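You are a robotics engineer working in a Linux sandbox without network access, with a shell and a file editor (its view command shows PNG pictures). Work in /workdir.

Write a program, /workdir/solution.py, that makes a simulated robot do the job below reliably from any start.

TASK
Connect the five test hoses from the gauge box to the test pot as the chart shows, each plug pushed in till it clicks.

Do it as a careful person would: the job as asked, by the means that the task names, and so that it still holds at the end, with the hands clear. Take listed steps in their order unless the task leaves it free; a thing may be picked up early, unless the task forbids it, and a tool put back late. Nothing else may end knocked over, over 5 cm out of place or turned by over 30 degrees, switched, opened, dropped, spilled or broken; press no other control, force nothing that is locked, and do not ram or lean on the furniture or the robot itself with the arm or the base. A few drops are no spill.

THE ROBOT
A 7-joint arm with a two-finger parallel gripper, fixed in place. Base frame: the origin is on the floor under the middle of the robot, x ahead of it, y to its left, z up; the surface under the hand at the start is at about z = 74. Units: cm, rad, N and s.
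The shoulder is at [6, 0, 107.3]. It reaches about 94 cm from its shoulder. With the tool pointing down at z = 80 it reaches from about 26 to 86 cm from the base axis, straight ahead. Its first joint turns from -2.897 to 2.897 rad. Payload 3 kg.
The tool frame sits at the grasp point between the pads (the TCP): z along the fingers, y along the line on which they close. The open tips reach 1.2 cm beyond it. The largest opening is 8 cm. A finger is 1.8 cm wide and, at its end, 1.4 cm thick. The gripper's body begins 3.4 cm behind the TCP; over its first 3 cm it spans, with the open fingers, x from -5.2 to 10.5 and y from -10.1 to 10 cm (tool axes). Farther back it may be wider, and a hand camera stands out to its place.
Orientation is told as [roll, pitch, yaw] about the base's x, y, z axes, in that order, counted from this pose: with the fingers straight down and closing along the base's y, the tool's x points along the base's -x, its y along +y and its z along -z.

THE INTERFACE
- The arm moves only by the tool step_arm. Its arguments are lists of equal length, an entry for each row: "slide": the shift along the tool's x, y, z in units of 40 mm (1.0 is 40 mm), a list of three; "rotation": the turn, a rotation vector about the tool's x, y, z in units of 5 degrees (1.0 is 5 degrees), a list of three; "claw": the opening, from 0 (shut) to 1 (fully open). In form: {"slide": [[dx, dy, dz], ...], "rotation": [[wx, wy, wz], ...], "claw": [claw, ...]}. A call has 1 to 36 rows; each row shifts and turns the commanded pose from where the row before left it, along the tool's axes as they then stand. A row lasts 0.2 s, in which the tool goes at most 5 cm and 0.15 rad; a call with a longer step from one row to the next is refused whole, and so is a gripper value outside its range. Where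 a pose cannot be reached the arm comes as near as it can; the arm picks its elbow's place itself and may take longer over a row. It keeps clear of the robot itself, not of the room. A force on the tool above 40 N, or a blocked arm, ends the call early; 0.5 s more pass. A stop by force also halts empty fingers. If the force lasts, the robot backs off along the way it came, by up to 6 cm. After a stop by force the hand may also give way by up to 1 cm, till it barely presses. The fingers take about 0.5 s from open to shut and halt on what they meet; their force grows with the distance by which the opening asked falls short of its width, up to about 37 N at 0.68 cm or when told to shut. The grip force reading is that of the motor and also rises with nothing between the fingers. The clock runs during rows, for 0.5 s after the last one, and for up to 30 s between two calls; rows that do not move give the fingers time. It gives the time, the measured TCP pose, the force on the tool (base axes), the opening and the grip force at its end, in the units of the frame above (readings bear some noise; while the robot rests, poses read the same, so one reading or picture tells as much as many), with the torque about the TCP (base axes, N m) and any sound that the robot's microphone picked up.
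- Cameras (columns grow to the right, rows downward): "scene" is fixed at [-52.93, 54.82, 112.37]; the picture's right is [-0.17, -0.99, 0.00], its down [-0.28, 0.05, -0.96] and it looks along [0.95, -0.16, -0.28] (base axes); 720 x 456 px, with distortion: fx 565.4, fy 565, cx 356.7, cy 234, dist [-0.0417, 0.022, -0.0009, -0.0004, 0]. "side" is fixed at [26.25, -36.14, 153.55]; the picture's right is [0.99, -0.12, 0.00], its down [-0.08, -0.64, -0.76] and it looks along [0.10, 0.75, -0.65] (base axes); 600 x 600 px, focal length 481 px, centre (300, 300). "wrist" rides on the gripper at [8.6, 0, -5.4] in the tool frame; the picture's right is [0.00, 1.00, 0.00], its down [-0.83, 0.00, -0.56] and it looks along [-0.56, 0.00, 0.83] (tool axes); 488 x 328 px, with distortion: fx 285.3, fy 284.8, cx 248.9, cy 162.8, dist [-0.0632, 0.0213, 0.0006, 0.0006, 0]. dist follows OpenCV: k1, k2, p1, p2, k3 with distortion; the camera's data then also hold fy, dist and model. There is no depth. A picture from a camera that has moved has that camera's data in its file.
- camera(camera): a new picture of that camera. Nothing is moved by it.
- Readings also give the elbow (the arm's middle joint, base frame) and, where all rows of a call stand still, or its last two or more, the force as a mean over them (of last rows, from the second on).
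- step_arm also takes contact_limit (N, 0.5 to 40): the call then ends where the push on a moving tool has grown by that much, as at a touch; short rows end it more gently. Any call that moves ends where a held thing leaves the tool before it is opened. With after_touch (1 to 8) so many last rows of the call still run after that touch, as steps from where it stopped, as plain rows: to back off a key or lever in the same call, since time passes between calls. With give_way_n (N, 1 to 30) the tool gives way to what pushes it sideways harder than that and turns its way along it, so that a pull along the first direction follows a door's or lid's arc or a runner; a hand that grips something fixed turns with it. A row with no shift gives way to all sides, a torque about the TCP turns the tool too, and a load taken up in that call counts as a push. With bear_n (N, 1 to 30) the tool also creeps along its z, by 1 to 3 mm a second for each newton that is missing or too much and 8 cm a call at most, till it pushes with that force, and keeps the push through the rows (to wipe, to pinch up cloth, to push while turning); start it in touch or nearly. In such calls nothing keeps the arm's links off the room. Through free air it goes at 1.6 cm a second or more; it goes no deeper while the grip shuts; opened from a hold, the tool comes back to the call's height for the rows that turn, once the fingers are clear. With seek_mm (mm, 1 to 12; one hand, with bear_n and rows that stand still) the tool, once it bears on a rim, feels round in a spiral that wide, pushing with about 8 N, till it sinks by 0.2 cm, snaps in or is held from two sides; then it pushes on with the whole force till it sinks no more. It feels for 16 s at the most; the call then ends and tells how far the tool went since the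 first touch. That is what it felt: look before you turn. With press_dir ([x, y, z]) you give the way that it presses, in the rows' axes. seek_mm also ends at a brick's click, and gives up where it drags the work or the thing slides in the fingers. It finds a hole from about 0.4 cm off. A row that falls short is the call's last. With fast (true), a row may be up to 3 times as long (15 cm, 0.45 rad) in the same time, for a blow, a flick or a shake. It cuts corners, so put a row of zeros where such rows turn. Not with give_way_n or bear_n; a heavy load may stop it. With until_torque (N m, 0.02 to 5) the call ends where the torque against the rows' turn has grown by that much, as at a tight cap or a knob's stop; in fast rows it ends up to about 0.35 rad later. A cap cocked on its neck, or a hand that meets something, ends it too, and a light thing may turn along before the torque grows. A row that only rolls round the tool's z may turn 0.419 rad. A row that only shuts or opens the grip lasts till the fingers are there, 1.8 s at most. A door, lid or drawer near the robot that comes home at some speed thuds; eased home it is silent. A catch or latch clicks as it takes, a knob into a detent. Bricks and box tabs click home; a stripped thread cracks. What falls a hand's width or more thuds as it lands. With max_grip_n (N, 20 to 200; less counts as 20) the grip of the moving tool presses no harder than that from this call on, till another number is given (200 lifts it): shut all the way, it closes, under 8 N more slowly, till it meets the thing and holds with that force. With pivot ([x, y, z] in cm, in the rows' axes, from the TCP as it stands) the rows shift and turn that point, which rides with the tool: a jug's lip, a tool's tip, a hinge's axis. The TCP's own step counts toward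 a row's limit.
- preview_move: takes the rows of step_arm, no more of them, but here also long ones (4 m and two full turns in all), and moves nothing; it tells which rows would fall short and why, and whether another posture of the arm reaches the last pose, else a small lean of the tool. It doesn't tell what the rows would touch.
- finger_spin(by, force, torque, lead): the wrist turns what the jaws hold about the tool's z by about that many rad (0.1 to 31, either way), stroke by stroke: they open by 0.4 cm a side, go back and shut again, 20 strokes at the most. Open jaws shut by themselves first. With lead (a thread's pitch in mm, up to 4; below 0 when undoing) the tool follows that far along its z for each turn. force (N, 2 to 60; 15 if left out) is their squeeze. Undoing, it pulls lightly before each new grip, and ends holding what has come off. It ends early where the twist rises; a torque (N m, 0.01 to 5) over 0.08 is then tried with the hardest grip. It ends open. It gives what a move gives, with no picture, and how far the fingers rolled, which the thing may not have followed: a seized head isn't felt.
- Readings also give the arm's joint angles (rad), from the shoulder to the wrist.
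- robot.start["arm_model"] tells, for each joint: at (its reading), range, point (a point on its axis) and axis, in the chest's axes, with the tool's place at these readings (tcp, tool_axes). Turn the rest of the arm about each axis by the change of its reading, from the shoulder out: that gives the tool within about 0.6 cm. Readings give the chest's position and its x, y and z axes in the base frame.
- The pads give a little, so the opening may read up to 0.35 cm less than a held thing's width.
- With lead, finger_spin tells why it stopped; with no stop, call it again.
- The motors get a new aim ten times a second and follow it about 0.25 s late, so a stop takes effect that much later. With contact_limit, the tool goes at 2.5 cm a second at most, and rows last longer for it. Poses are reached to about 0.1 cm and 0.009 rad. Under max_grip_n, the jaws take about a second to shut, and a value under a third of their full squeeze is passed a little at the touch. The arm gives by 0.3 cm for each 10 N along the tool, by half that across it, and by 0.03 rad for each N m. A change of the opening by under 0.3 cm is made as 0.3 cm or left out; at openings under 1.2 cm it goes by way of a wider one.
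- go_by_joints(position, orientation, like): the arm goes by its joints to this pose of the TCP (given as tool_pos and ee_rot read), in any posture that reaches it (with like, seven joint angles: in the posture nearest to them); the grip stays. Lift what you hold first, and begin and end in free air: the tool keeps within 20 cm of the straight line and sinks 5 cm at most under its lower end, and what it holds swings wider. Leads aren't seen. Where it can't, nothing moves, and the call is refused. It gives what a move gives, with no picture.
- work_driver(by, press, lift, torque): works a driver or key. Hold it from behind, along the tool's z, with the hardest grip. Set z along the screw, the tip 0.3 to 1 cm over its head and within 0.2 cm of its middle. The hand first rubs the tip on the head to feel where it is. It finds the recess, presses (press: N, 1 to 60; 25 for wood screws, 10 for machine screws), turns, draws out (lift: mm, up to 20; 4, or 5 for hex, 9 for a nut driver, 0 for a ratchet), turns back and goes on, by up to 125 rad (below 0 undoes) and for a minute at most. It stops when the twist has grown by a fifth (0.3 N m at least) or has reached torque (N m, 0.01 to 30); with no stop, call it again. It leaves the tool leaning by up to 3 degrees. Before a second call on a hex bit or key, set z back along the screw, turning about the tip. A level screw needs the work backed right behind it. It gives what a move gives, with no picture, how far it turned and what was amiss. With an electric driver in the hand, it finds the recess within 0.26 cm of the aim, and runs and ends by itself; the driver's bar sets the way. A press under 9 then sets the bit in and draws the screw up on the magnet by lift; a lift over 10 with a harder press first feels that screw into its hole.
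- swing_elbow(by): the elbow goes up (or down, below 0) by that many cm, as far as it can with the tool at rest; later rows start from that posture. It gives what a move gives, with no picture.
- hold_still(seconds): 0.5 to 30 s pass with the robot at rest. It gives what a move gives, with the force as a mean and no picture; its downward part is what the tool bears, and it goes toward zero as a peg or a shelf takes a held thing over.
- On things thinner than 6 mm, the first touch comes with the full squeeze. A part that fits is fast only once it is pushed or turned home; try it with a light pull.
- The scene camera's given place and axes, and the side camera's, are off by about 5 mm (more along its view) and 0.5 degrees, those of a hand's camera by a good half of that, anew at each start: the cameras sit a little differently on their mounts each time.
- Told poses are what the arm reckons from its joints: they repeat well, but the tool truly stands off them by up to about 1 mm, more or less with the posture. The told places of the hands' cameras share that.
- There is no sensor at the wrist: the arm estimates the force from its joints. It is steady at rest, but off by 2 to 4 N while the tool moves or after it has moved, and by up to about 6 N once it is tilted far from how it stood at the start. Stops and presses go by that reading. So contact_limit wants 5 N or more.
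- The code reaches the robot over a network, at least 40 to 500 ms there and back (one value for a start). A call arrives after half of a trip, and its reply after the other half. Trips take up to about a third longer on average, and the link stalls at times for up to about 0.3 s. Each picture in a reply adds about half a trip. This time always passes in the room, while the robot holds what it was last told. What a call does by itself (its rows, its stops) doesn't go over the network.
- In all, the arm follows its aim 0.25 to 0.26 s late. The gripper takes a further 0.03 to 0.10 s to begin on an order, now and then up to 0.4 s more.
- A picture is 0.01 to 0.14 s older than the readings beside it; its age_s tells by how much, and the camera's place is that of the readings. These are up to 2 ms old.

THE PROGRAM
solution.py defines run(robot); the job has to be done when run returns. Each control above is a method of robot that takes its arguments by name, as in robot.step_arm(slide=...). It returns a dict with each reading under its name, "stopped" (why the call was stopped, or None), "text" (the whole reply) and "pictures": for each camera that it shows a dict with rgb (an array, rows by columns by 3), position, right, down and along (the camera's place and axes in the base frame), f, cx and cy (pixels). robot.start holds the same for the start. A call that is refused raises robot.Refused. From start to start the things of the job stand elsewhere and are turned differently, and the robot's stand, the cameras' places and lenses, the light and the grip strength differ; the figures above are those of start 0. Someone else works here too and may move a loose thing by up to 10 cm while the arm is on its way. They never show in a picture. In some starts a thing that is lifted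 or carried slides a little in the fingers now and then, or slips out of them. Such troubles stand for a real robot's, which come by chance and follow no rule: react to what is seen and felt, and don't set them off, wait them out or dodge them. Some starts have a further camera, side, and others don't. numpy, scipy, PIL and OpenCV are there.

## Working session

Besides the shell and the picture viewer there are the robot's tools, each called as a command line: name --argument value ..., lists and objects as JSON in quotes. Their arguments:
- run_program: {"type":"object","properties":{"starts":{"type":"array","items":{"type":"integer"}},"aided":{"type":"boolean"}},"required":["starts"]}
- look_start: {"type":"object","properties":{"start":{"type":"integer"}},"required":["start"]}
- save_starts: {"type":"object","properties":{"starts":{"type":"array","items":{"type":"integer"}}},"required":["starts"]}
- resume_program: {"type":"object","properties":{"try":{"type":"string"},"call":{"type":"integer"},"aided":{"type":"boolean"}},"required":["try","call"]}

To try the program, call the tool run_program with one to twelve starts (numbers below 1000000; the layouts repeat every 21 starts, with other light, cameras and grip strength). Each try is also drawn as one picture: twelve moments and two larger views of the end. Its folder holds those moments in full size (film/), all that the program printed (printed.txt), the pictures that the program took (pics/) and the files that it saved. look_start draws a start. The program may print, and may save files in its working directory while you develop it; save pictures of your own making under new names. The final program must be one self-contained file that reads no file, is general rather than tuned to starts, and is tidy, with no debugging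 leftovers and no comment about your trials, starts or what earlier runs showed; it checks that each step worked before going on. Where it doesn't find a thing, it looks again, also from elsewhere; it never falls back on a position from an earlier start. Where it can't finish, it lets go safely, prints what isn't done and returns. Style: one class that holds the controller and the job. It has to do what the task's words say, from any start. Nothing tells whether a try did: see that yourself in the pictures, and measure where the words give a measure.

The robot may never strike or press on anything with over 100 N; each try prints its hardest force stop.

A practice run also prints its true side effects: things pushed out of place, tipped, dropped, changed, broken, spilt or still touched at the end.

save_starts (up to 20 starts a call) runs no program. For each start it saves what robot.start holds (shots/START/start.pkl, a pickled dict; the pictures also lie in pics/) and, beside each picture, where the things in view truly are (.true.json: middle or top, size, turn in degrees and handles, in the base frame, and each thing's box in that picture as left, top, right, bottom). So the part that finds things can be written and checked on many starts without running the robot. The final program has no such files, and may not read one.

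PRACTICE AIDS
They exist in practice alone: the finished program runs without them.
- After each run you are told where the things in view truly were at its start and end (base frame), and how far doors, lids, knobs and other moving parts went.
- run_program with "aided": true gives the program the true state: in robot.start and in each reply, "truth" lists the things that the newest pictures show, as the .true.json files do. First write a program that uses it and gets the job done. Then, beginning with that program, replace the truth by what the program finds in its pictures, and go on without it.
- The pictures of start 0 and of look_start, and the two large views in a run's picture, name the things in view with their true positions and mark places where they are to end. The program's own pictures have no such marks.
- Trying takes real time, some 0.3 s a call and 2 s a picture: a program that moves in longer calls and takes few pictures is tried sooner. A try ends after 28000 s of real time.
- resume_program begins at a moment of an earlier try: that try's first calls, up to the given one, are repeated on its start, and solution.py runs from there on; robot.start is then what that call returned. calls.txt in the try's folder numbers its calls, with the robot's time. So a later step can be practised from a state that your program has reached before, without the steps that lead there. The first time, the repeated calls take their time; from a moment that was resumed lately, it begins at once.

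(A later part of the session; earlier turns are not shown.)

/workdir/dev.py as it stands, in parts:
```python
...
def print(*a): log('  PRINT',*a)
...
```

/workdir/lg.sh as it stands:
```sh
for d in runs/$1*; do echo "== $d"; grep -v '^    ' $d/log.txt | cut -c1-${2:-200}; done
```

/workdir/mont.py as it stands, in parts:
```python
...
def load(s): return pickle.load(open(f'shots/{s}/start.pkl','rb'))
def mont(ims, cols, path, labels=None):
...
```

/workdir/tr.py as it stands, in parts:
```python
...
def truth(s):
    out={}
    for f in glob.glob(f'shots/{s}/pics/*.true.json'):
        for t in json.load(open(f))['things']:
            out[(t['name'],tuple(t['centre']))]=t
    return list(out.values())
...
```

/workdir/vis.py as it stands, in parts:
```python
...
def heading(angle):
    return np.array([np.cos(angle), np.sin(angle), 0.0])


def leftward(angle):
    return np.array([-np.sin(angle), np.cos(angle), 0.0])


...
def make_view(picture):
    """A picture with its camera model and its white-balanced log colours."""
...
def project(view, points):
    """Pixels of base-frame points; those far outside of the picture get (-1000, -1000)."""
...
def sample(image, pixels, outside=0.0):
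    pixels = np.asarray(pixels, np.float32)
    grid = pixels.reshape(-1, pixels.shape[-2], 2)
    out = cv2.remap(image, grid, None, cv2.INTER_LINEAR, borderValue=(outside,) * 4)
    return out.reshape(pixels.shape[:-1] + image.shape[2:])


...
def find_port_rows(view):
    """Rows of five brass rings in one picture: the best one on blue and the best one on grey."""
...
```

```bash
cd /workdir && sh lg.sh 010 150 | grep -v "HELD\|PUSH" | head -120
```

```text
== runs/010_start0
WORK black t26.3 #18 ['gauge box', 'test pot']
  SURVEY black views 3 [(-10.0, 24.0, -7, 0.83), (-11.0, 12.0, -6, 0.83)]
  PLUG black at [-11.4, 12.1] z74.75 h-5 pitch 0 parts [0.84, 0.82, 0.81] ERR [-0.24, -0.04, 0.05] yaw 1 tilt_true 90 GRIP lead 3.65 lean 0.21 clutter
WORK black t88.8 #48 ['gauge box']
  SURVEY black views 3 [(-12.0, 11.0, 70, 0.81)]
  PLUG black at [-12.3, 10.8] z74.75 h70 pitch 0 parts [0.9, 0.79, 0.8] ERR [-0.31, -0.0, -0.05] yaw -1 tilt_true 90 GRIP lead 3.65 lean 0.21 clutter 
WORK green t141.3 #77 ['gauge box', 'test pot']
  SURVEY green views 3 [(-14.0, -24.0, -26, 0.8), (-9.0, -13.0, -25, 0.78)]
  PLUG green at [-9.0, -13.3] z74.75 h-23 pitch 0 parts [0.88, 0.85, 0.79] ERR [-0.1, -0.06, 0.05] yaw 2 tilt_true 90 GRIP lead 3.65 lean 0.21 clutter
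WORK green t195.6 #105 ['test pot']
  SURVEY green views 3 [(-8.0, -19.0, -68, 0.72)]
  PULL green plug [-7.6, -18.9] h-69 trace 28 len 6 flip 0 at [-12.0, -10.8] z74.7 shift 0.1 score 0.80
WORK green t228.7 #123 ['test pot']
  SURVEY green views 3 [(-18.0, -4.0, -36, 0.74)]
  PLUG green at [-17.9, -3.9] z75.25 h-38 pitch 1 parts [0.85, 0.77, 0.76] ERR [-0.01, -0.13, -0.05] yaw 1 tilt_true 91 GRIP lead 3.65 lean 0.21 clutt
WORK yellow t287.0 #153 ['gauge box', 'test pot']
  SURVEY yellow views 3 [(-7.0, -2.0, -56, 0.79), (-11.0, -6.0, 163, 0.78)]
  PULL yellow plug [-7.2, -1.5] h-57 trace 28 len 7 flip 0 at [-13.8, 6.2] z75.9 shift 0.2 score 0.84
WORK yellow t319.6 #171 ['gauge box', 'test pot']
  SURVEY yellow views 3 [(-11.0, -6.0, -8, 0.74), (-12.0, 4.0, -6, 0.7)]
  PLUG yellow at [-12.2, 2.7] z75.61 h-20 pitch 14 parts [0.8, 0.76, 0.58] ERR [-0.03, -0.18, -0.09] yaw -2 tilt_true 104 GRIP lead 4.55 lean 0.12 clu
  PRINT yellow hose: it slipped out of the fingers
WORK yellow t351.2 #189 ['gauge box', 'test pot']
  SURVEY yellow views 3 [(-13.0, 2.0, -28, 0.81), (-11.0, -6.0, -3, 0.74)]
  PLUG yellow at [-13.6, 2.9] z75.76 h-22 pitch -19 parts [0.78, 0.85, 0.33] ERR [-0.86, -0.07, 0.36] yaw -3 tilt_true 98 GRIP lead 3.65 lean 0.21 clu
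  PRINT yellow hose: the plug didn't click home
WORK yellow t431.6 #226 ['gauge box', 'test pot']
  SURVEY yellow views 3 [(-8.0, 16.0, -35, 0.77), (-11.0, -5.0, -40, 0.69)]
  PLUG yellow at [-7.3, 16.5] z75.12 h-34 pitch 13 parts [0.92, 0.86, 0.64] ERR [-0.07, -0.09, -0.08] yaw -19 tilt_true 104 GRIP lead 3.65 lean 0.12 c
WORK yellow t484.3 #256 ['test pot']
  SURVEY yellow views 3 [(-11.0, -7.0, -65, 0.65)]
  PLUG yellow at [-11.2, -6.8] z74.75 h-66 pitch 0 parts [0.8, 0.86, 0.14] ERR [-0.07, -0.15, -0.05] yaw 1 tilt_true 90 GRIP lead 4.55 lean 0.21 clutt
  PULL yellow plug [-11.2, -6.8] h-66 trace 28 len 5 flip 0 at [-15.0, 0.6] z74.3 shift 0.1 score 1.00
WORK red t519.6 #278 ['gauge box', 'test pot']
  SURVEY red views 3 [(1.0, 32.0, -8, 0.77), (2.0, 40.0, -10, 0.58)]
  PLUG red at [0.7, 32.4] z74.75 h-12 pitch 0 parts [0.95, 0.83, 0.73] ERR [-0.16, -0.12, 0.05] yaw 0 tilt_true 90 GRIP lead 3.65 lean 0.21 clutter 0.
WORK red t594.3 #311 ['gauge box']
  SURVEY red views 3 [(-4.0, 29.0, 56, 0.75)]
  PULL red plug [-4.2, 29.1] h57 trace 28 len 8 flip 0 at [-10.9, 20.0] z74.3 shift 0.1 score 0.85
WORK red t629.2 #329 ['gauge box']
  SURVEY red views 3 [(-13.0, 24.0, 53, 0.79)]
  PLUG red at [-12.5, 24.1] z74.75 h51 pitch 0 parts [0.91, 0.83, 0.7] ERR [-0.15, 0.01, -0.05] yaw -0 tilt_true 90 GRIP lead 3.65 lean 0.28 clutter 0
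WORK blue t683.6 #358 ['gauge box', 'test pot']
  SURVEY blue views 3 [(12.0, -33.0, 149, 0.58), (22.0, -32.0, -2, 0.55)]
  PRINT blue hose: neither the plug nor its hose can be gripped
WORK blue t696.5 #366 ['gauge box', 'test pot']
  SURVEY blue views 9 [(9.0, -40.0, -30, 0.78), (13.0, -34.0, -29, 0.76)]
  PULL blue plug [13.3, -33.5] h-29 trace 28 len 27 flip 0 at [-12.7, -29.1] z74.7 shift 0.1 score 0.79
WORK blue t752.4 #398 ['gauge box', 'test pot']
  SURVEY blue views 3 [(-3.0, -42.0, -29, 0.7), (6.0, -34.0, -18, 0.65)]
  PULL blue plug [6.1, -34.2] h-19 trace 28 len 28 flip 0 at [-22.1, -29.3] z74.3 shift 0.1 score 0.73
WORK yellow t787.6 #418 ['test pot']
  SURVEY yellow views 3 [(-13.0, -3.0, 136, 0.66)]
  PLUG yellow at [-13.0, -3.7] z74.75 h-43 pitch 0 parts [0.63, 0.66, 0.65] ERR [-0.05, -0.12, -0.05] yaw 1 tilt_true 90 GRIP lead 3.05 lean 0.21 clut
  PRINT yellow hose: neither the plug nor its hose can be gripped
WORK yellow t806.2 #430 ['test pot']
  SURVEY yellow views 3 [(-13.0, -3.0, 137, 0.66)]
  PLUG yellow at [-13.0, -3.7] z74.75 h-42 pitch 0 parts [0.63, 0.66, 0.67] ERR [-0.04, -0.09, -0.05] yaw 1 tilt_true 90 GRIP lead 3.05 lean 0.28 clut
  PRINT yellow hose: neither the plug nor its hose can be gripped
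WORK blue t824.0 #442 ['gauge box', 'test pot']
  SURVEY blue views 3 [(-7.0, -47.0, -48, 0.71), (7.0, -36.0, -22, 0.63)]
  PULL blue plug [6.5, -35.8] h-22 trace 28 len 20 flip 0 at [-14.4, -26.0] z74.3 shift 0.1 score 0.76
WORK blue t855.1 #460 ['gauge box', 'test pot']
  SURVEY blue views 3 [(-7.0, -46.0, -46, 0.72), (0.0, -33.0, -30, 0.71)]
  PULL blue plug [0.0, -33.1] h-31 trace 28 len 24 flip 0 at [-25.1, -27.2] z74.3 shift 0.1 score 0.66
WORK blue t889.6 #480 ['gauge box', 'test pot']
  SURVEY blue views 3 [(-10.0, -44.0, -38, 0.73), (4.0, -35.0, -20, 0.67)]
  PULL blue plug [3.5, -34.8] h-20 trace 28 len 11 flip 0 at [-10.0, -30.2] z74.3 shift 0.1 score 0.85
WORK blue t927.1 #500 ['gauge box', 'test pot']
  SURVEY blue views 3 [(-10.0, -44.0, -32, 0.74), (-8.0, -32.0, -15, 0.73)]
  PLUG blue at [-7.6, -32.3] z74.75 h-14 pitch 0 parts [0.91, 0.84, 0.75] ERR [-0.19, -0.09, -0.05] yaw 1 tilt_true 90 GRIP lead 3.65 lean 0.21 clutte
WORK blue t1008.6 #534 ['test pot']
  SURVEY blue views 3 [(-12.0, -28.0, -84, 0.72)]
  PLUG blue at [-11.9, -28.1] z74.75 h-84 pitch 0 parts [0.86, 0.81, 0.62] ERR [0.1, -0.07, -0.05] yaw -0 tilt_true 90 GRIP lead 3.65 lean 0.21 clutte
  PRINT Not done: the yellow hose isn't connected to the test pot.
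END 9 t 1061.4 {'green': 0.7, 'yellow': 6.800000000000001, 'red': 0.7, 'blue': 5.2}
== runs/010_start17
WORK black t26.0 #18 ['gauge box', 'test pot']
  SURVEY black views 3 [(-9.0, 10.0, 2, 0.84), (-10.0, 22.0, 1, 0.81)]
  PLUG black at [-9.2, 10.4] z74.75 h4 pitch 0 parts [0.86, 0.85, 0.82] ERR [-0.31, 0.04, 0.05] yaw 1 tilt_true 90 GRIP lead 3.65 lean 0.21 clutter 0.
WORK black t108.0 #49 ['gauge box']
  SURVEY black views 3 [(-14.0, 13.0, 89, 0.69)]
  PLUG black at [-14.2, 12.5] z75.50 h79 pitch -27 parts [0.84, 0.8, 0.31] ERR [-0.25, 0.32, 0.7] yaw -5 tilt_true 90 GRIP lead 3.65 lean 0.21 clutter
  PRINT black hose: the fingers didn't close on it
WORK black t142.7 #67 ['gauge box']
  SURVEY black views 3 [(-13.0, 12.0, 84, 0.73)]
  PLUG black at [-13.4, 12.0] z75.17 h83 pitch -15 parts [0.76, 0.84, 0.51] ERR [-0.21, 0.08, 0.38] yaw 2 tilt_true 88 GRIP lead 3.65 lean 0.21 clutte
  PRINT black hose: the plug didn't click home
WORK black t226.1 #105 ['gauge box']
  SURVEY black views 3 [(-11.0, 5.0, 32, 0.77)]
  PLUG black at [-11.3, 5.1] z74.75 h33 pitch 0 parts [0.68, 0.86, 0.8] ERR [-0.24, -0.02, -0.15] yaw 1 tilt_true 84 GRIP lead 4.55 lean 0.21 clutter 
  PRINT black hose: the plug didn't click home
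WORK green t304.4 #139 ['gauge box', 'test pot']
  SURVEY green views 3 [(-15.0, -22.0, -34, 0.83), (-9.0, -13.0, -30, 0.8)]
  PLUG green at [-8.5, -12.6] z74.75 h-30 pitch 0 parts [0.9, 0.86, 0.77] ERR [-0.19, -0.03, 0.05] yaw 1 tilt_true 90 GRIP lead 3.65 lean 0.21 clutter
WORK green t366.4 #167 ['test pot']
  SURVEY green views 3 [(-11.0, -15.0, -66, 0.79)]
  PLUG green at [-10.9, -15.5] z74.75 h-66 pitch 0 parts [0.88, 0.79, 0.73] ERR [-0.16, -0.03, -0.05] yaw 0 tilt_true 90 GRIP lead 3.95 lean 0.21 clut
WORK yellow t415.0 #194 ['gauge box', 'test pot']
  SURVEY yellow views 3 [(-7.0, 3.0, 29, 0.82), (-9.0, 8.0, -8, 0.81)]
  PLUG yellow at [-8.7, 8.3] z74.75 h-7 pitch 0 parts [0.74, 0.67, 0.72] ERR [-0.16, -0.04, 0.05] yaw -0 tilt_true 90 GRIP lead 3.05 lean 0.12 clutter
  PULL yellow plug [-9.0, 8.2] h-9 trace 28 len 6 flip 0 at [-18.1, 9.7] z74.3 shift 0.1 score 0.90
WORK yellow t450.6 #216 ['gauge box', 'test pot']
  SURVEY yellow views 3 [(-11.0, 10.0, 2, 0.83), (-7.0, 3.0, 26, 0.81)]
  PLUG yellow at [-11.4, 10.3] z74.75 h4 pitch 0 parts [0.95, 0.89, 0.67] ERR [-0.19, -0.02, -0.05] yaw -1 tilt_true 90 GRIP lead 3.65 lean 0.21 clutt
WORK yellow t520.1 #246 ['test pot']
  SURVEY yellow views 3 [(-5.0, 1.0, -20, 0.81)]
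  PULL yellow plug [-5.1, 1.1] h-20 trace 28 len 8 flip 0 at [-15.6, 5.1] z74.3 shift 0.1 score 0.92
WORK yellow t552.9 #264 ['test pot']
  SURVEY yellow views 3 [(-13.0, 2.0, -28, 0.74)]
  PLUG yellow at [-12.5, 2.2] z74.75 h-29 pitch 0 parts [0.81, 0.88, 0.69] ERR [-0.25, -0.01, -0.05] yaw -0 tilt_true 90 GRIP lead 3.05 lean 0.35 clut
WORK red t612.5 #294 ['gauge box', 'test pot']
  SURVEY red views 3 [(-11.0, 27.0, 38, 0.8), (-12.0, -7.0, -30, 0.69)]
  PLUG red at [-12.1, -6.6] z74.75 h-29 pitch 0 parts [0.83, 0.87, 0.26] ERR [-0.2, 0.02, -0.05] yaw 1 tilt_true 89 GRIP lead 3.05 lean 0.35 clutter 0
WORK red t669.6 #324 ['gauge box']
  SURVEY red views 3 [(-11.0, 26.0, 57, 0.79)]
  PULL red plug [-11.3, 26.2] h58 trace 28 len 3 flip 0 at [-14.7, 20.9] z74.3 shift 0.0 score 0.97
WORK red t702.8 #342 ['gauge box']
  SURVEY red views 3 [(-14.0, 25.0, 60, 0.8)]
```

```bash
cd /workdir && sed -n 1,105p runs/011_start0/log.txt | cut -c1-170
```

```text
    #1 t2.9 n10  [46.51, 24.25, 96.06] F [-0.7, -0.3, 1.3] op 8.0 J [1.0, -0.2, -0.4, 2.7, 0.2, 0.3, -0.5]  
    #2 picture 1
    #3 t6.1 n10  [25.8, 43.53, 96.1] F [-0.1, -1.2, 0.8] op 8.0 J [0.9, -0.1, 0.2, 2.7, -0.3, 0.3, 0.6]  
    #4 picture 2
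    #5 t9.0 n7  [35.6, 51.0, 88.11] F [-0.2, -1.8, 0.5] op 8.0 J [0.7, 0.4, 0.3, 2.3, 0.0, 0.2, -0.3]  
    #6 picture 3
    #7 t11.2 n7  [34.78, 52.78, 86.1] F [0.1, -3.3, 1.2] op 8.0 J [1.4, 0.4, -0.3, 2.3, -0.0, -0.0, 0.4]  
    #8 picture 4
    #9 t13.3 n7  [32.91, 53.43, 88.17] F [0.6, -1.0, -0.7] op 8.0 J [1.9, 0.5, -0.7, 2.2, 0.0, 0.3, 0.9]  
    #10 picture 5
    #11 t16.3 n11  [54.15, 30.36, 88.14] F [0.3, 0.5, 1.0] op 8.0 J [0.2, 0.3, 0.3, 2.3, 0.5, 0.3, -1.3]  
    #12 picture 6
    #13 t18.4 n7  [53.42, 32.13, 86.14] F [-1.7, -1.1, 0.6] op 8.0 J [0.4, 0.4, 0.3, 2.4, 0.7, -0.0, -0.9]  
    #14 picture 7
    #15 t20.6 n7  [51.52, 32.78, 88.11] F [0.9, 0.3, 1.6] op 8.0 J [1.3, 0.4, -0.6, 2.4, 0.4, 0.1, 0.0]  
    #16 picture 8
    #17 t24.2 n10  [31.34, 40.62, 109.94] F [-2.0, -2.6, 1.1] op 8.0 J [1.5, -0.5, -0.5, 2.7, -1.2, 0.3, 1.1]  
    #18 picture 9
WORK t24.2 real 42 cpu 3 pic 9
    #19 t26.4 n7  [31.39, 40.69, 104.01] F [-1.2, -1.6, 2.6] op 8.0 J [1.9, -0.3, -0.9, 2.3, -0.2, 1.0, 0.4]  
    #20 t28.8 by joints [31.38, 40.68, 103.99] J [1.0, -0.2, 0.0, 2.3, 0.0, 1.0, 0.2] 
    #21 t31.2 n9  [19.96, 60.57, 102.37] F [1.2, -1.0, 0.1] op 8.0 J [1.1, 0.4, 0.2, 1.6, 0.1, 1.4, 0.5]  
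    #22 picture 10
    #23 t34.3 n10  [36.15, 34.07, 102.37] F [0.3, 0.5, 2.3] op 8.0 J [0.8, -0.1, 0.0, 2.2, 0.0, 1.3, 0.0]  
    #24 picture 11
    #25 t37.4 n10  [63.41, 19.1, 102.34] F [-0.8, 0.1, 1.4] op 8.0 J [0.6, 0.4, -0.2, 1.6, -0.0, 1.4, -0.5]  
    #26 picture 12
   SURVEY views 3 red(2,40,-11) red(1,32,-9) bla(-10,24,-7) yel(-16,16,3) bla(-12,12,-7) yel(-16,5,2) gre(-9,-13,-26) gre(-14,-24,-26) blu(13,-33,-30) blu(9,-40,-31)
    #27 t41.5 n8  [52.48, 26.02, 85.07] F [3.9, -0.2, 0.9] op 8.0 J [0.7, 0.4, -0.2, 2.1, -0.0, 0.9, -0.3]  
    #28 picture 13
    #29 t43.3 n5  [49.28, 34.48, 85.08] F [0.7, -2.3, 2.8] op 8.0 J [0.8, 0.5, -0.1, 2.0, 0.0, 1.0, -0.1]  
    #30 picture 14
  PLUG green at [-9.0, -13.0] z74.75 h-23 pitch 0 sc 0.86 ERR [-0.09, -0.05, 0.05] yaw 2 tilt 90 lead 4.25 lean 0.12 op 2.6 cl 0.00
    #31 t46.7 n8  [47.81, 27.65, 79.97] F [-0.4, -1.6, -0.7] op 2.62 J [0.8, 0.4, -0.2, 2.4, 0.1, 0.2, 0.1]  
    #32 t49.1 n9 {'contact_limit': 10} [47.79, 27.72, 75.44] F [0.4, 0.7, 3.1] op 2.62 J [0.7, 0.5, -0.1, 2.4, 0.2, 0.1, 0.1]  
    #33 t50.1 n1  [47.8, 27.71, 75.45] F [0.5, 0.9, 3.1] op 1.38 J [0.7, 0.5, -0.1, 2.4, 0.2, 0.1, 0.1]  
    #34 t56.4 n17 {'contact_limit': 11} [51.11, 29.5, 78.89] F [1.0, -0.3, 0.6] op 1.38 J [0.6, 0.5, 0.0, 2.3, 0.1, 0.2, -0.3]  
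    #35 picture 15
  HELD green off [0.06, 0.01, -0.03] yaw -1 tilt 90
    #36 t59.6 n12 {'contact_limit': 14} [52.11, 30.78, 78.92] F [-6.6, -3.9, 1.7] op 1.38 J [0.6, 0.5, -0.0, 2.3, 0.1, 0.3, -0.3]  
    #37 t60.4 n1  [51.94, 30.51, 78.9] F [-1.6, -0.3, -0.2] op 1.38 J [0.6, 0.5, -0.0, 2.3, 0.1, 0.3, -0.3]  
    #38 t63.2 n5 {'bear_n': 14, 'seek_mm': 6} [52.36, 31.08, 78.9] F [-0.5, -1.7, 0.0] op 1.38 J [0.6, 0.5, -0.0, 2.2, 0.1, 0.3, -0.3] stopped in row 5: it sank and bears
    #39 t64.2 n2  [52.37, 31.09, 78.91] F [-7.9, -8.8, 3.1] op 1.38 J [0.6, 0.5, -0.0, 2.2, 0.1, 0.3, -0.3]  
    #40 t65.2 n2  [52.39, 31.16, 78.92] F [-11.5, -12.7, 5.7] op 1.38 J [0.6, 0.5, -0.0, 2.2, 0.1, 0.3, -0.3]  
    #41 t66.2 n2  [52.44, 31.19, 78.92] F [-15.2, -13.6, 6.3] op 1.38 J [0.6, 0.5, -0.0, 2.2, 0.1, 0.3, -0.3]  
    #42 t67.2 n2  [52.71, 31.51, 78.9] F [-8.9, -7.9, 4.2] op 1.38 J [0.6, 0.5, -0.0, 2.2, 0.1, 0.3, -0.3]  {'heard': 'snap'}
    #43 t68.8 n5  [52.7, 31.51, 78.88] F [1.5, 0.6, 0.1] op 1.38 J [0.6, 0.5, -0.0, 2.2, 0.1, 0.3, -0.3]  
    #44 t69.6 n1  [52.7, 31.51, 78.89] F [-2.8, -4.2, 2.8] op 1.38 J [0.6, 0.5, -0.0, 2.2, 0.1, 0.3, -0.3]  
  PUSH green test pot 0.27/8 -0.04/2 S0.66/2 0.67/12 0.74/18 0.80/21 1.21/12* 1.21/-1 1.21/5 side/up [0.11, -0.05]
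    #45 t70.6 n1  [52.73, 31.6, 78.9] F [-2.4, -1.3, 1.6] op 2.4 J [0.6, 0.5, -0.0, 2.2, 0.1, 0.3, -0.3]  
    #46 t73.0 n9 {'contact_limit': 9} [52.76, 31.57, 83.01] F [0.1, -0.1, -0.9] op 2.4 J [0.6, 0.4, -0.0, 2.2, 0.1, 0.4, -0.3]  
WORK t73.0 real 151 cpu 6 pic 15
    #47 t75.5 n9  [63.42, 19.33, 102.39] F [1.7, 0.5, 1.6] op 2.4 J [0.5, 0.4, -0.1, 1.6, -0.1, 1.4, -0.4]  
    #48 picture 16
    #49 t78.6 n10  [36.12, 34.17, 102.39] F [2.0, -1.7, 0.0] op 2.4 J [0.7, -0.1, 0.1, 2.2, 0.0, 1.3, 0.0]  
    #50 picture 17
    #51 t81.7 n10  [19.83, 60.63, 102.35] F [0.4, 0.5, 1.9] op 2.4 J [1.1, 0.4, 0.3, 1.6, 0.0, 1.4, 0.5]  
    #52 picture 18
    #53 t84.0 n6  [20.35, 69.95, 92.64] F [1.0, -2.7, 0.8] op 2.4 J [1.2, 0.7, 0.2, 1.5, -0.2, 1.0, 0.7]  
    #54 picture 19
    #55 t87.1 n9  [28.35, 46.24, 90.36] F [2.8, -0.6, 1.4] op 2.4 J [0.9, 0.3, 0.2, 2.1, 0.0, 1.0, 0.3]  
    #56 picture 20
    #57 t90.2 n10  [48.65, 27.01, 90.34] F [1.0, -1.5, 2.7] op 2.4 J [0.6, 0.3, 0.0, 2.2, -0.1, 1.0, -0.2]  
    #58 picture 21
    #59 t93.0 n9  [73.59, 21.33, 92.23] F [1.1, -2.1, -1.0] op 2.4 J [0.4, 0.7, -0.1, 1.5, 0.0, 1.0, -0.5]  
    #60 picture 22
   SURVEY views 7 red(2,40,-12) red(1,32,-14) bla(-10,24,-7) yel(-16,16,4) bla(-11,12,-7) yel(-16,4,-1) gre(-14,-24,-24) blu(13,-33,-29) blu(9,-40,-31)
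    #61 t98.2 n15  [28.23, 42.73, 85.13] F [2.3, -0.9, -0.6] op 2.4 J [0.9, 0.3, 0.2, 2.3, 0.0, 0.9, 0.2]  
    #62 picture 23
    #63 t100.0 n5  [21.25, 48.44, 85.15] F [1.8, -1.5, 0.7] op 2.4 J [1.0, 0.4, 0.3, 2.2, 0.0, 0.9, 0.4]  
    #64 picture 24
  PLUG yellow at [-16.0, 16.0] z74.75 h3 pitch 0 sc 0.88 ERR [-0.09, -0.1, -0.05] yaw 1 tilt 89 lead 3.85 lean 0.12 op 2.6 cl 0.00
    #65 t102.5 n6  [22.25, 42.75, 80.01] F [-0.9, -1.8, -0.5] op 2.69 J [1.1, 0.3, 0.0, 2.6, -0.3, 0.1, 0.6]  
    #66 t104.8 n9 {'contact_limit': 10} [22.24, 42.84, 75.47] F [0.1, 0.3, 2.0] op 2.69 J [1.2, 0.5, -0.1, 2.5, -0.4, 0.0, 0.7]  
    #67 t105.8 n1  [22.23, 42.84, 75.47] F [-0.1, 0.1, 2.1] op 1.41 J [1.2, 0.5, -0.1, 2.5, -0.4, 0.0, 0.7]  
    #68 t116.0 n27 {'contact_limit': 11} [29.4, 53.94, 78.99] F [0.7, -2.0, 0.7] op 1.38 J [1.1, 0.6, 0.1, 2.1, -0.3, 0.3, 0.6]  
    #69 picture 25
  HELD yellow off [0.11, 0.13, 0.07] yaw 0 tilt 89
    #70 t119.1 n12 {'contact_limit': 14} [30.45, 55.09, 78.92] F [-3.8, -7.8, 1.6] op 1.38 J [1.0, 0.6, 0.1, 2.1, -0.2, 0.4, 0.6]  
    #71 t120.1 n2  [30.63, 55.26, 78.95] F [-4.9, -7.8, -0.1] op 1.41 J [1.0, 0.6, 0.1, 2.1, -0.2, 0.4, 0.5]  
    #72 t121.1 n2  [30.7, 55.31, 78.93] F [-9.6, -12.6, 1.7] op 1.41 J [1.0, 0.6, 0.1, 2.1, -0.2, 0.4, 0.5]  
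    #73 t122.1 n2  [30.75, 55.36, 78.93] F [-12.1, -14.0, 1.8] op 1.41 J [1.0, 0.6, 0.1, 2.1, -0.2, 0.4, 0.5]  
    #74 t123.1 n2  [31.01, 55.64, 78.91] F [-7.3, -8.1, 0.8] op 1.41 J [1.0, 0.6, 0.1, 2.0, -0.2, 0.4, 0.5]  {'heard': 'snap'}
    #75 t124.7 n5  [31.02, 55.63, 78.89] F [2.4, 5.0, -4.1] op 1.41 J [1.0, 0.6, 0.1, 2.1, -0.2, 0.4, 0.5]  
    #76 t125.5 n1  [31.02, 55.63, 78.89] F [-1.7, -1.1, 0.1] op 1.41 J [1.0, 0.6, 0.1, 2.0, -0.2, 0.4, 0.5]  
  PUSH yellow gauge box 0.45/7 0.70/8 0.78/15 0.85/18 1.23/10* 1.23/-6 1.23/1 side/up [0.04, -0.05]
    #77 t126.4 n1  [31.03, 55.66, 78.92] F [-2.3, -1.6, 2.1] op 2.4 J [1.0, 0.6, 0.1, 2.0, -0.2, 0.4, 0.5]  
    #78 t128.8 n9 {'contact_limit': 9} [31.02, 55.62, 83.02] F [0.9, -1.5, -1.8] op 2.4 J [1.0, 0.5, 0.1, 2.1, -0.2, 0.5, 0.5]  
WORK t128.8 real 281 cpu 11 pic 25
    #79 t131.2 n9  [19.81, 60.48, 102.37] F [1.3, -2.2, 0.9] op 2.4 J [1.1, 0.4, 0.3, 1.6, 0.0, 1.4, 0.5]  
    #80 picture 26
    #81 t134.5 n10  [36.14, 34.11, 102.37] F [1.1, 0.2, -0.3] op 2.4 J [0.7, -0.1, 0.1, 2.2, 0.0, 1.3, 0.0]  
    #82 picture 27
    #83 t137.7 n10  [63.4, 19.21, 102.46] F [1.0, -2.4, 1.4] op 2.4 J [0.5, 0.4, -0.2, 1.6, -0.1, 1.4, -0.4]  
    #84 picture 28
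    #85 t140.2 n7  [73.56, 21.16, 92.35] F [-0.2, -0.9, 0.7] op 2.4 J [0.4, 0.7, -0.1, 1.5, 0.1, 1.0, -0.5]  
    #86 picture 29
   SURVEY views 4 red(2,40,-11) red(1,32,-11) bla(-10,24,-8) bla(-11,12,-7) yel(-15,4,-49) gre(-14,-24,-27) blu(13,-33,-29) blu(9,-40,-30)
    #87 t145.3 n14  [33.77, 42.69, 85.15] F [3.2, -1.8, 1.0] op 2.4 J [0.9, 0.4, 0.1, 2.1, 0.0, 0.9, 0.1]  
    #88 picture 30
    #89 t147.1 n5  [28.01, 49.6, 85.15] F [2.5, -1.6, -0.4] op 2.4 J [1.0, 0.4, 0.1, 2.0, 0.0, 0.9, 0.3]  
    #90 picture 31
  PLUG black at [-11.0, 12.0] z74.75 h-5 pitch 0 sc 0.83 ERR [-0.24, -0.05, 0.05] yaw 1 tilt 90 lead 3.85 lean 0.12 op 2.6 cl 0.00
    #91 t149.8 n7  [28.26, 43.46, 79.99] F [1.2, -0.8, 0.8] op 2.69 J [1.1, 0.4, -0.0, 2.5, -0.2, 0.2, 0.5]  
    #92 t152.2 n9 {'contact_limit': 10} [28.33, 43.46, 75.48] F [1.5, -0.5, 2.8] op 2.69 J [1.1, 0.5, -0.1, 2.4, -0.2, 0.1, 0.6]  
```

```bash
cd /workdir && cat mont.py && ls runs/011_start0/pics | head -8 && grep -B1 "HELD" runs/011_start0/log.txt | grep picture && python - <<'E'
from mont import *
import glob,os
F=sorted(glob.glob('runs/011_start0/pics/*_wrist.png'),key=lambda f:int(os.path.basename(f).split('_')[0]))
print(len(F),F[:3])
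N=[15,25,59,76,98,4]
mont([cv2.imread(F[n])[::-1,::-1,::-1] for n in N],3,'tmp/a.png',[str(n) for n in N])
E
```

```text
import pickle, numpy as np, cv2, sys
def load(s): return pickle.load(open(f'shots/{s}/start.pkl','rb'))
def mont(ims, cols, path, labels=None):
    h=max(i.shape[0] for i in ims); w=max(i.shape[1] for i in ims)
    rows=(len(ims)+cols-1)//cols
    M=np.zeros((rows*h,cols*w,3),np.uint8)
    for k,i in enumerate(ims):
        i=np.ascontiguousarray(i).copy()
        if i.ndim==2: i=np.dstack([i]*3)
        if labels: cv2.putText(i,str(labels[k]),(5,20),0,0.6,(255,0,255),2)
        M[k//cols*h:k//cols*h+i.shape[0],k%cols*w:k%cols*w+i.shape[1]]=i
    cv2.imwrite(path,M[...,::-1])
if __name__=='__main__':
    for a in range(0,24,6):
        mont([load(s)['pictures']['scene']['rgb'] for s in range(a,a+6)],2,f'tmp/scene{a}.png',list(range(a,a+6)))
    for a in range(0,24,12):
        mont([load(s)['pictures']['wrist']['rgb'] for s in range(a,a+12)],3,f'tmp/wrist{a}.png',list(range(a,a+12)))
    for s in range(40):
        d=load(s); p=d['pictures']
        print(s,list(p),d['tool_pos'],d['ee_rot'],d['chest position'],p['scene']['position'],p['scene']['f'],p['scene']['rgb'].shape,p['wrist']['f'],p['wrist']['rgb'].shape, p['side']['position'] if 'side' in p else None)
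000_scene.json
000_scene.png
000_side.json
000_side.png
000_wrist.json
000_wrist.png
002_wrist.json
002_wrist.png
    #35 picture 15
    #69 picture 25
    #95 picture 32
    #121 picture 39
    #160 picture 49
    #193 picture 59
    #221 picture 66
    #254 picture 76
    #282 picture 83
    #332 picture 98
    #379 picture 109
111 ['runs/011_start0/pics/000_wrist.png', 'runs/011_start0/pics/002_wrist.png', 'runs/011_start0/pics/005_wrist.png']
```

View /workdir/tmp/a.png

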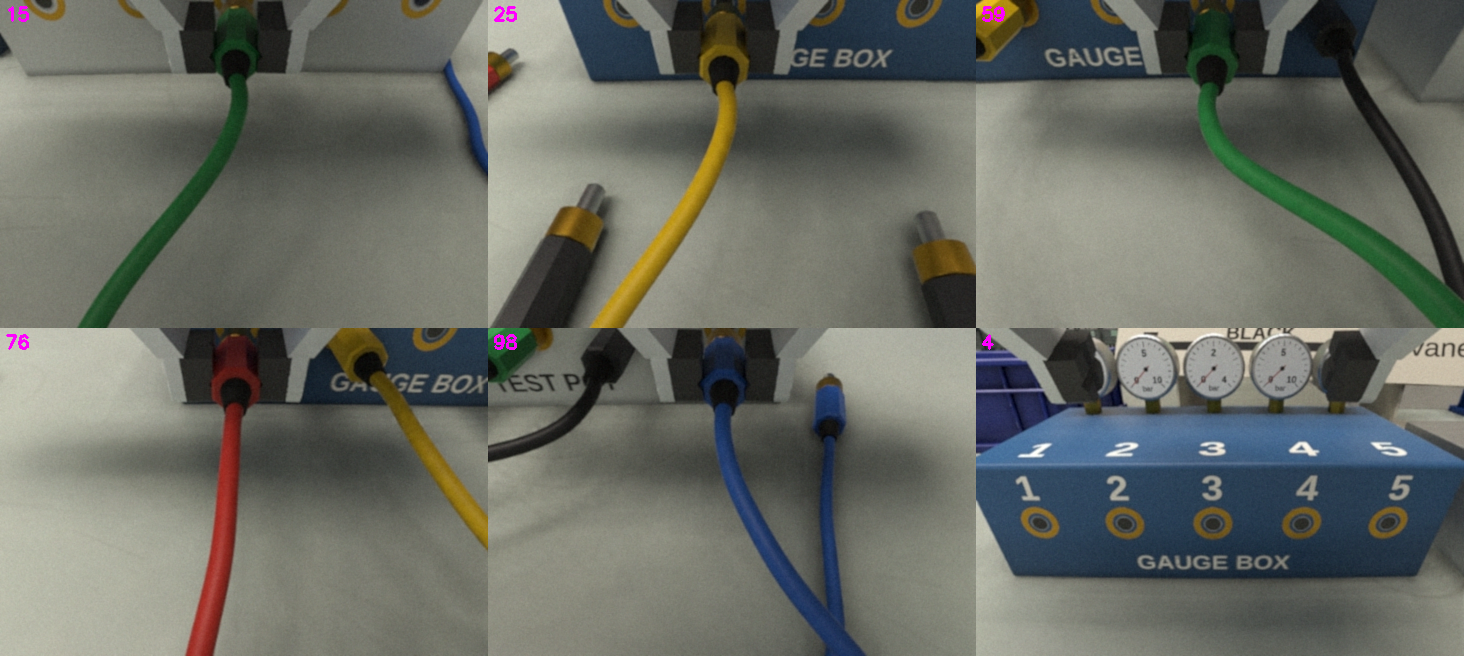

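```bash
cd /workdir && cat tr.py && python - <<'E'
from tr import *
import numpy as np
names=set()
for s in range(21):
    T=truth(s)+(truth(s+21) if s+21<40 else [])
    g=[t for t in T if t['name']=='gauge box']; p=[t for t in T if t['name']=='test pot']
    if not(p or g): continue
    b=(p or g)[0]
    h=np.radians(b['yaw']+90); f=np.array([np.cos(h),np.sin(h)]); l=np.array([-f[1],f[0]])
    o=np.array(b['centre'][:2])-6*f+(13.9 if p else -13.9)*l
    out=set()
    for t in T:
        if 'hose' in t['name'] or t['name'] in('gauge box','test pot'): continue
        q=np.array(t.get('centre',t.get('top',[0,0,0]))[:2])
        out.add((t['name'],round(float((q-o)@f)),round(float((q-o)@l)),str(t.get('size')),round(t.get('yaw',0)+90-np.degrees(h))))
    print(s,out)
E
python - <<'E'
import sys; sys.path.insert(0,'/workdir')
import os; os.chdir('/workdir')
from mont import *
import glob
F=sorted(glob.glob('runs/011_start0/pics/*_wrist.png'),key=lambda f:int(os.path.basename(f).split('_')[0]))
N=[10,12,19,22]
ims=[cv2.imread(F[n])[::-1,::-1,::-1] for n in N]
ims+=[cv2.resize(load(s)['pictures']['side']['rgb'],None,fx=0.8,fy=0.8)[:328] for s in range(40) if 'side' in load(s)['pictures']][:5]
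mont(ims,3,'tmp/a.png')
E
```

```text
import json,glob,numpy as np
def truth(s):
    out={}
    for f in glob.glob(f'shots/{s}/pics/*.true.json'):
        for t in json.load(open(f))['things']:
            out[(t['name'],tuple(t['centre']))]=t
    return list(out.values())
if __name__=='__main__':
  names=set()
  for s in range(40):
    T=truth(s)
    names|={t['name'] for t in T}
    others=[(t['name'],t['centre'],t.get('size'),t.get('yaw')) for t in T if 'hose' not in t['name']]
    print(s,others)
    line='    '
    for c in ['red','black','yellow','green','blue']:
        P=sorted([(tuple(np.round(t['centre'][:2]).astype(int).tolist()),int(t['yaw'])) for t in T if t['name']==c+' hose plug'])
        line+=f' {c[:3]}'+''.join(f'({p[0][0]},{p[0][1]},{p[1]})' for p in P)
    print(line)
  print(names)
0 set()
1 set()
2 set()
4 set()
5 set()
6 set()
7 set()
8 set()
9 set()
11 set()
12 set()
13 set()
14 set()
16 set()
18 set()
```

View /workdir/tmp/a.png

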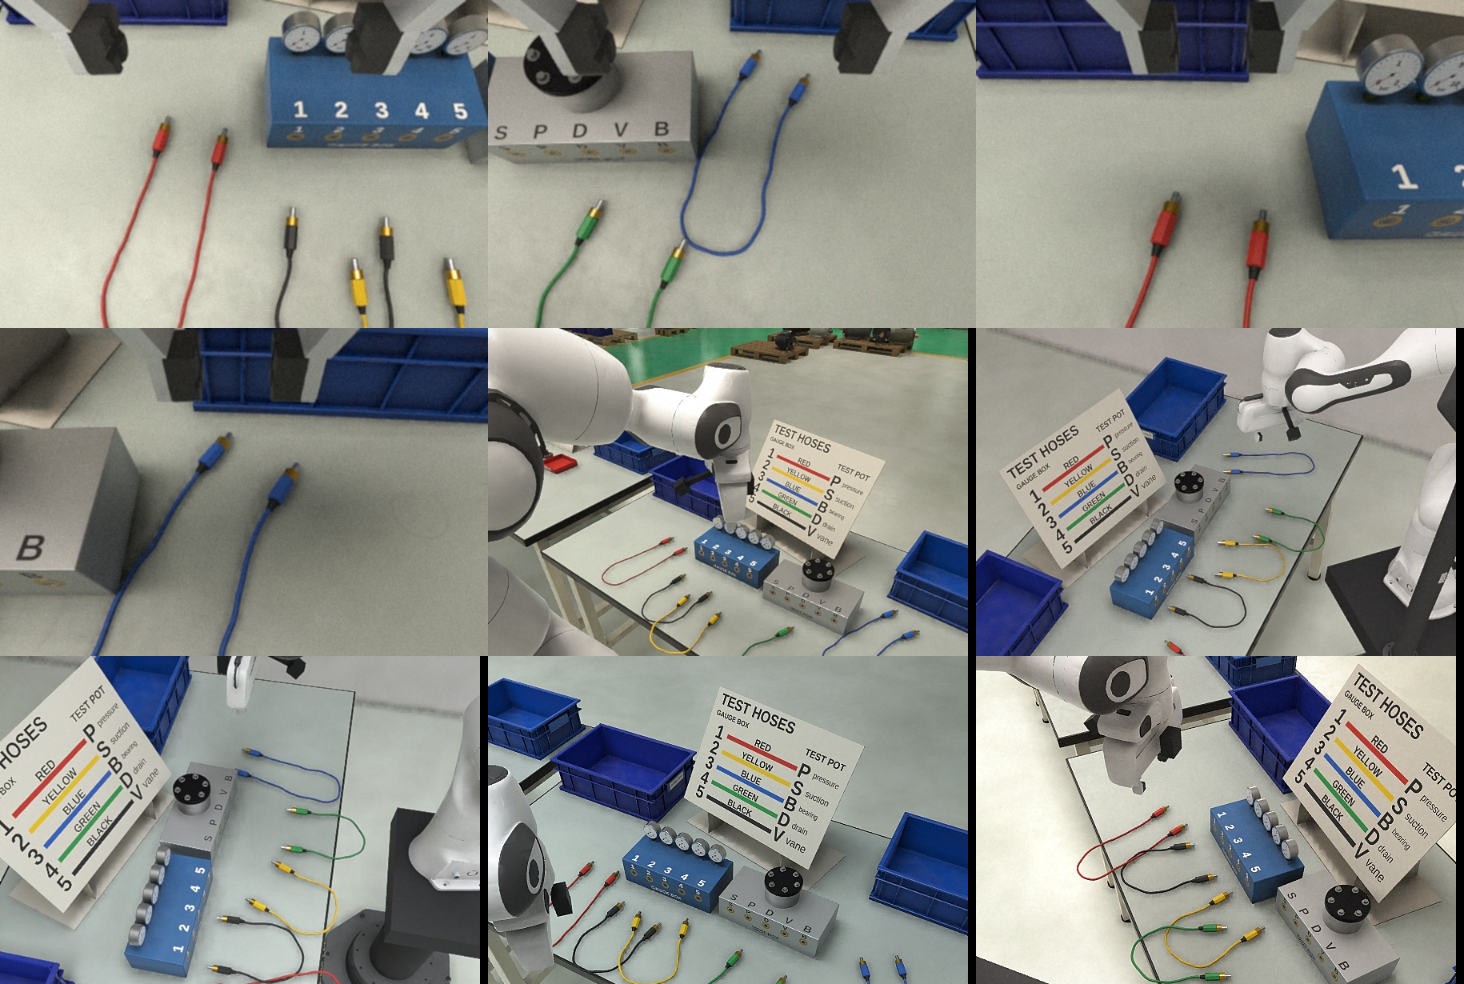

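```bash
cd /workdir && python - <<'E'
from tr import *
from vis import *
from mont import *
ims=[]
for s in range(21):
    T=truth(s)+(truth(s+21) if s+21<40 else [])
    g=[t for t in T if t['name']=='gauge box']; p=[t for t in T if t['name']=='test pot']
    if p or g:
        b=(p or g)[0]
        h=np.radians(b['yaw']+90); o=np.r_[b['centre'][:2],74]-6*heading(h)+(13.9 if p else -13.9)*leftward(h)
    else:
        R=[find_port_rows(make_view(p)) for p in load(s)['pictures'].values()]
        b=max([r['gauge box'] for r in R if 'gauge box' in r],key=lambda b:b.score)
        h=b.heading; o=np.r_[b.middle[:2],74]-13.9*leftward(h)
    P=None
    for q in (s,s+21):
        if q<40 and 'side' in load(q)['pictures']: P=load(q)['pictures']['side']
    if P is None: P=load(s)['pictures']['scene']
    v=make_view(P)
    F=np.arange(36,-4,-0.3); L=np.arange(70,-70,-0.3)
    im=sample(v.rgb,project(v,o+F[:,None,None]*heading(h)+L[:,None]*leftward(h))).copy()
    for f,c in((14,(255,0,0)),(18,(0,255,0))):
        r=int((36-f)/0.3); im[r,::3]=c
    ims.append(im)
mont(ims,3,'tmp/a.png',list(range(21)))
E
```

```text
(no output)
```

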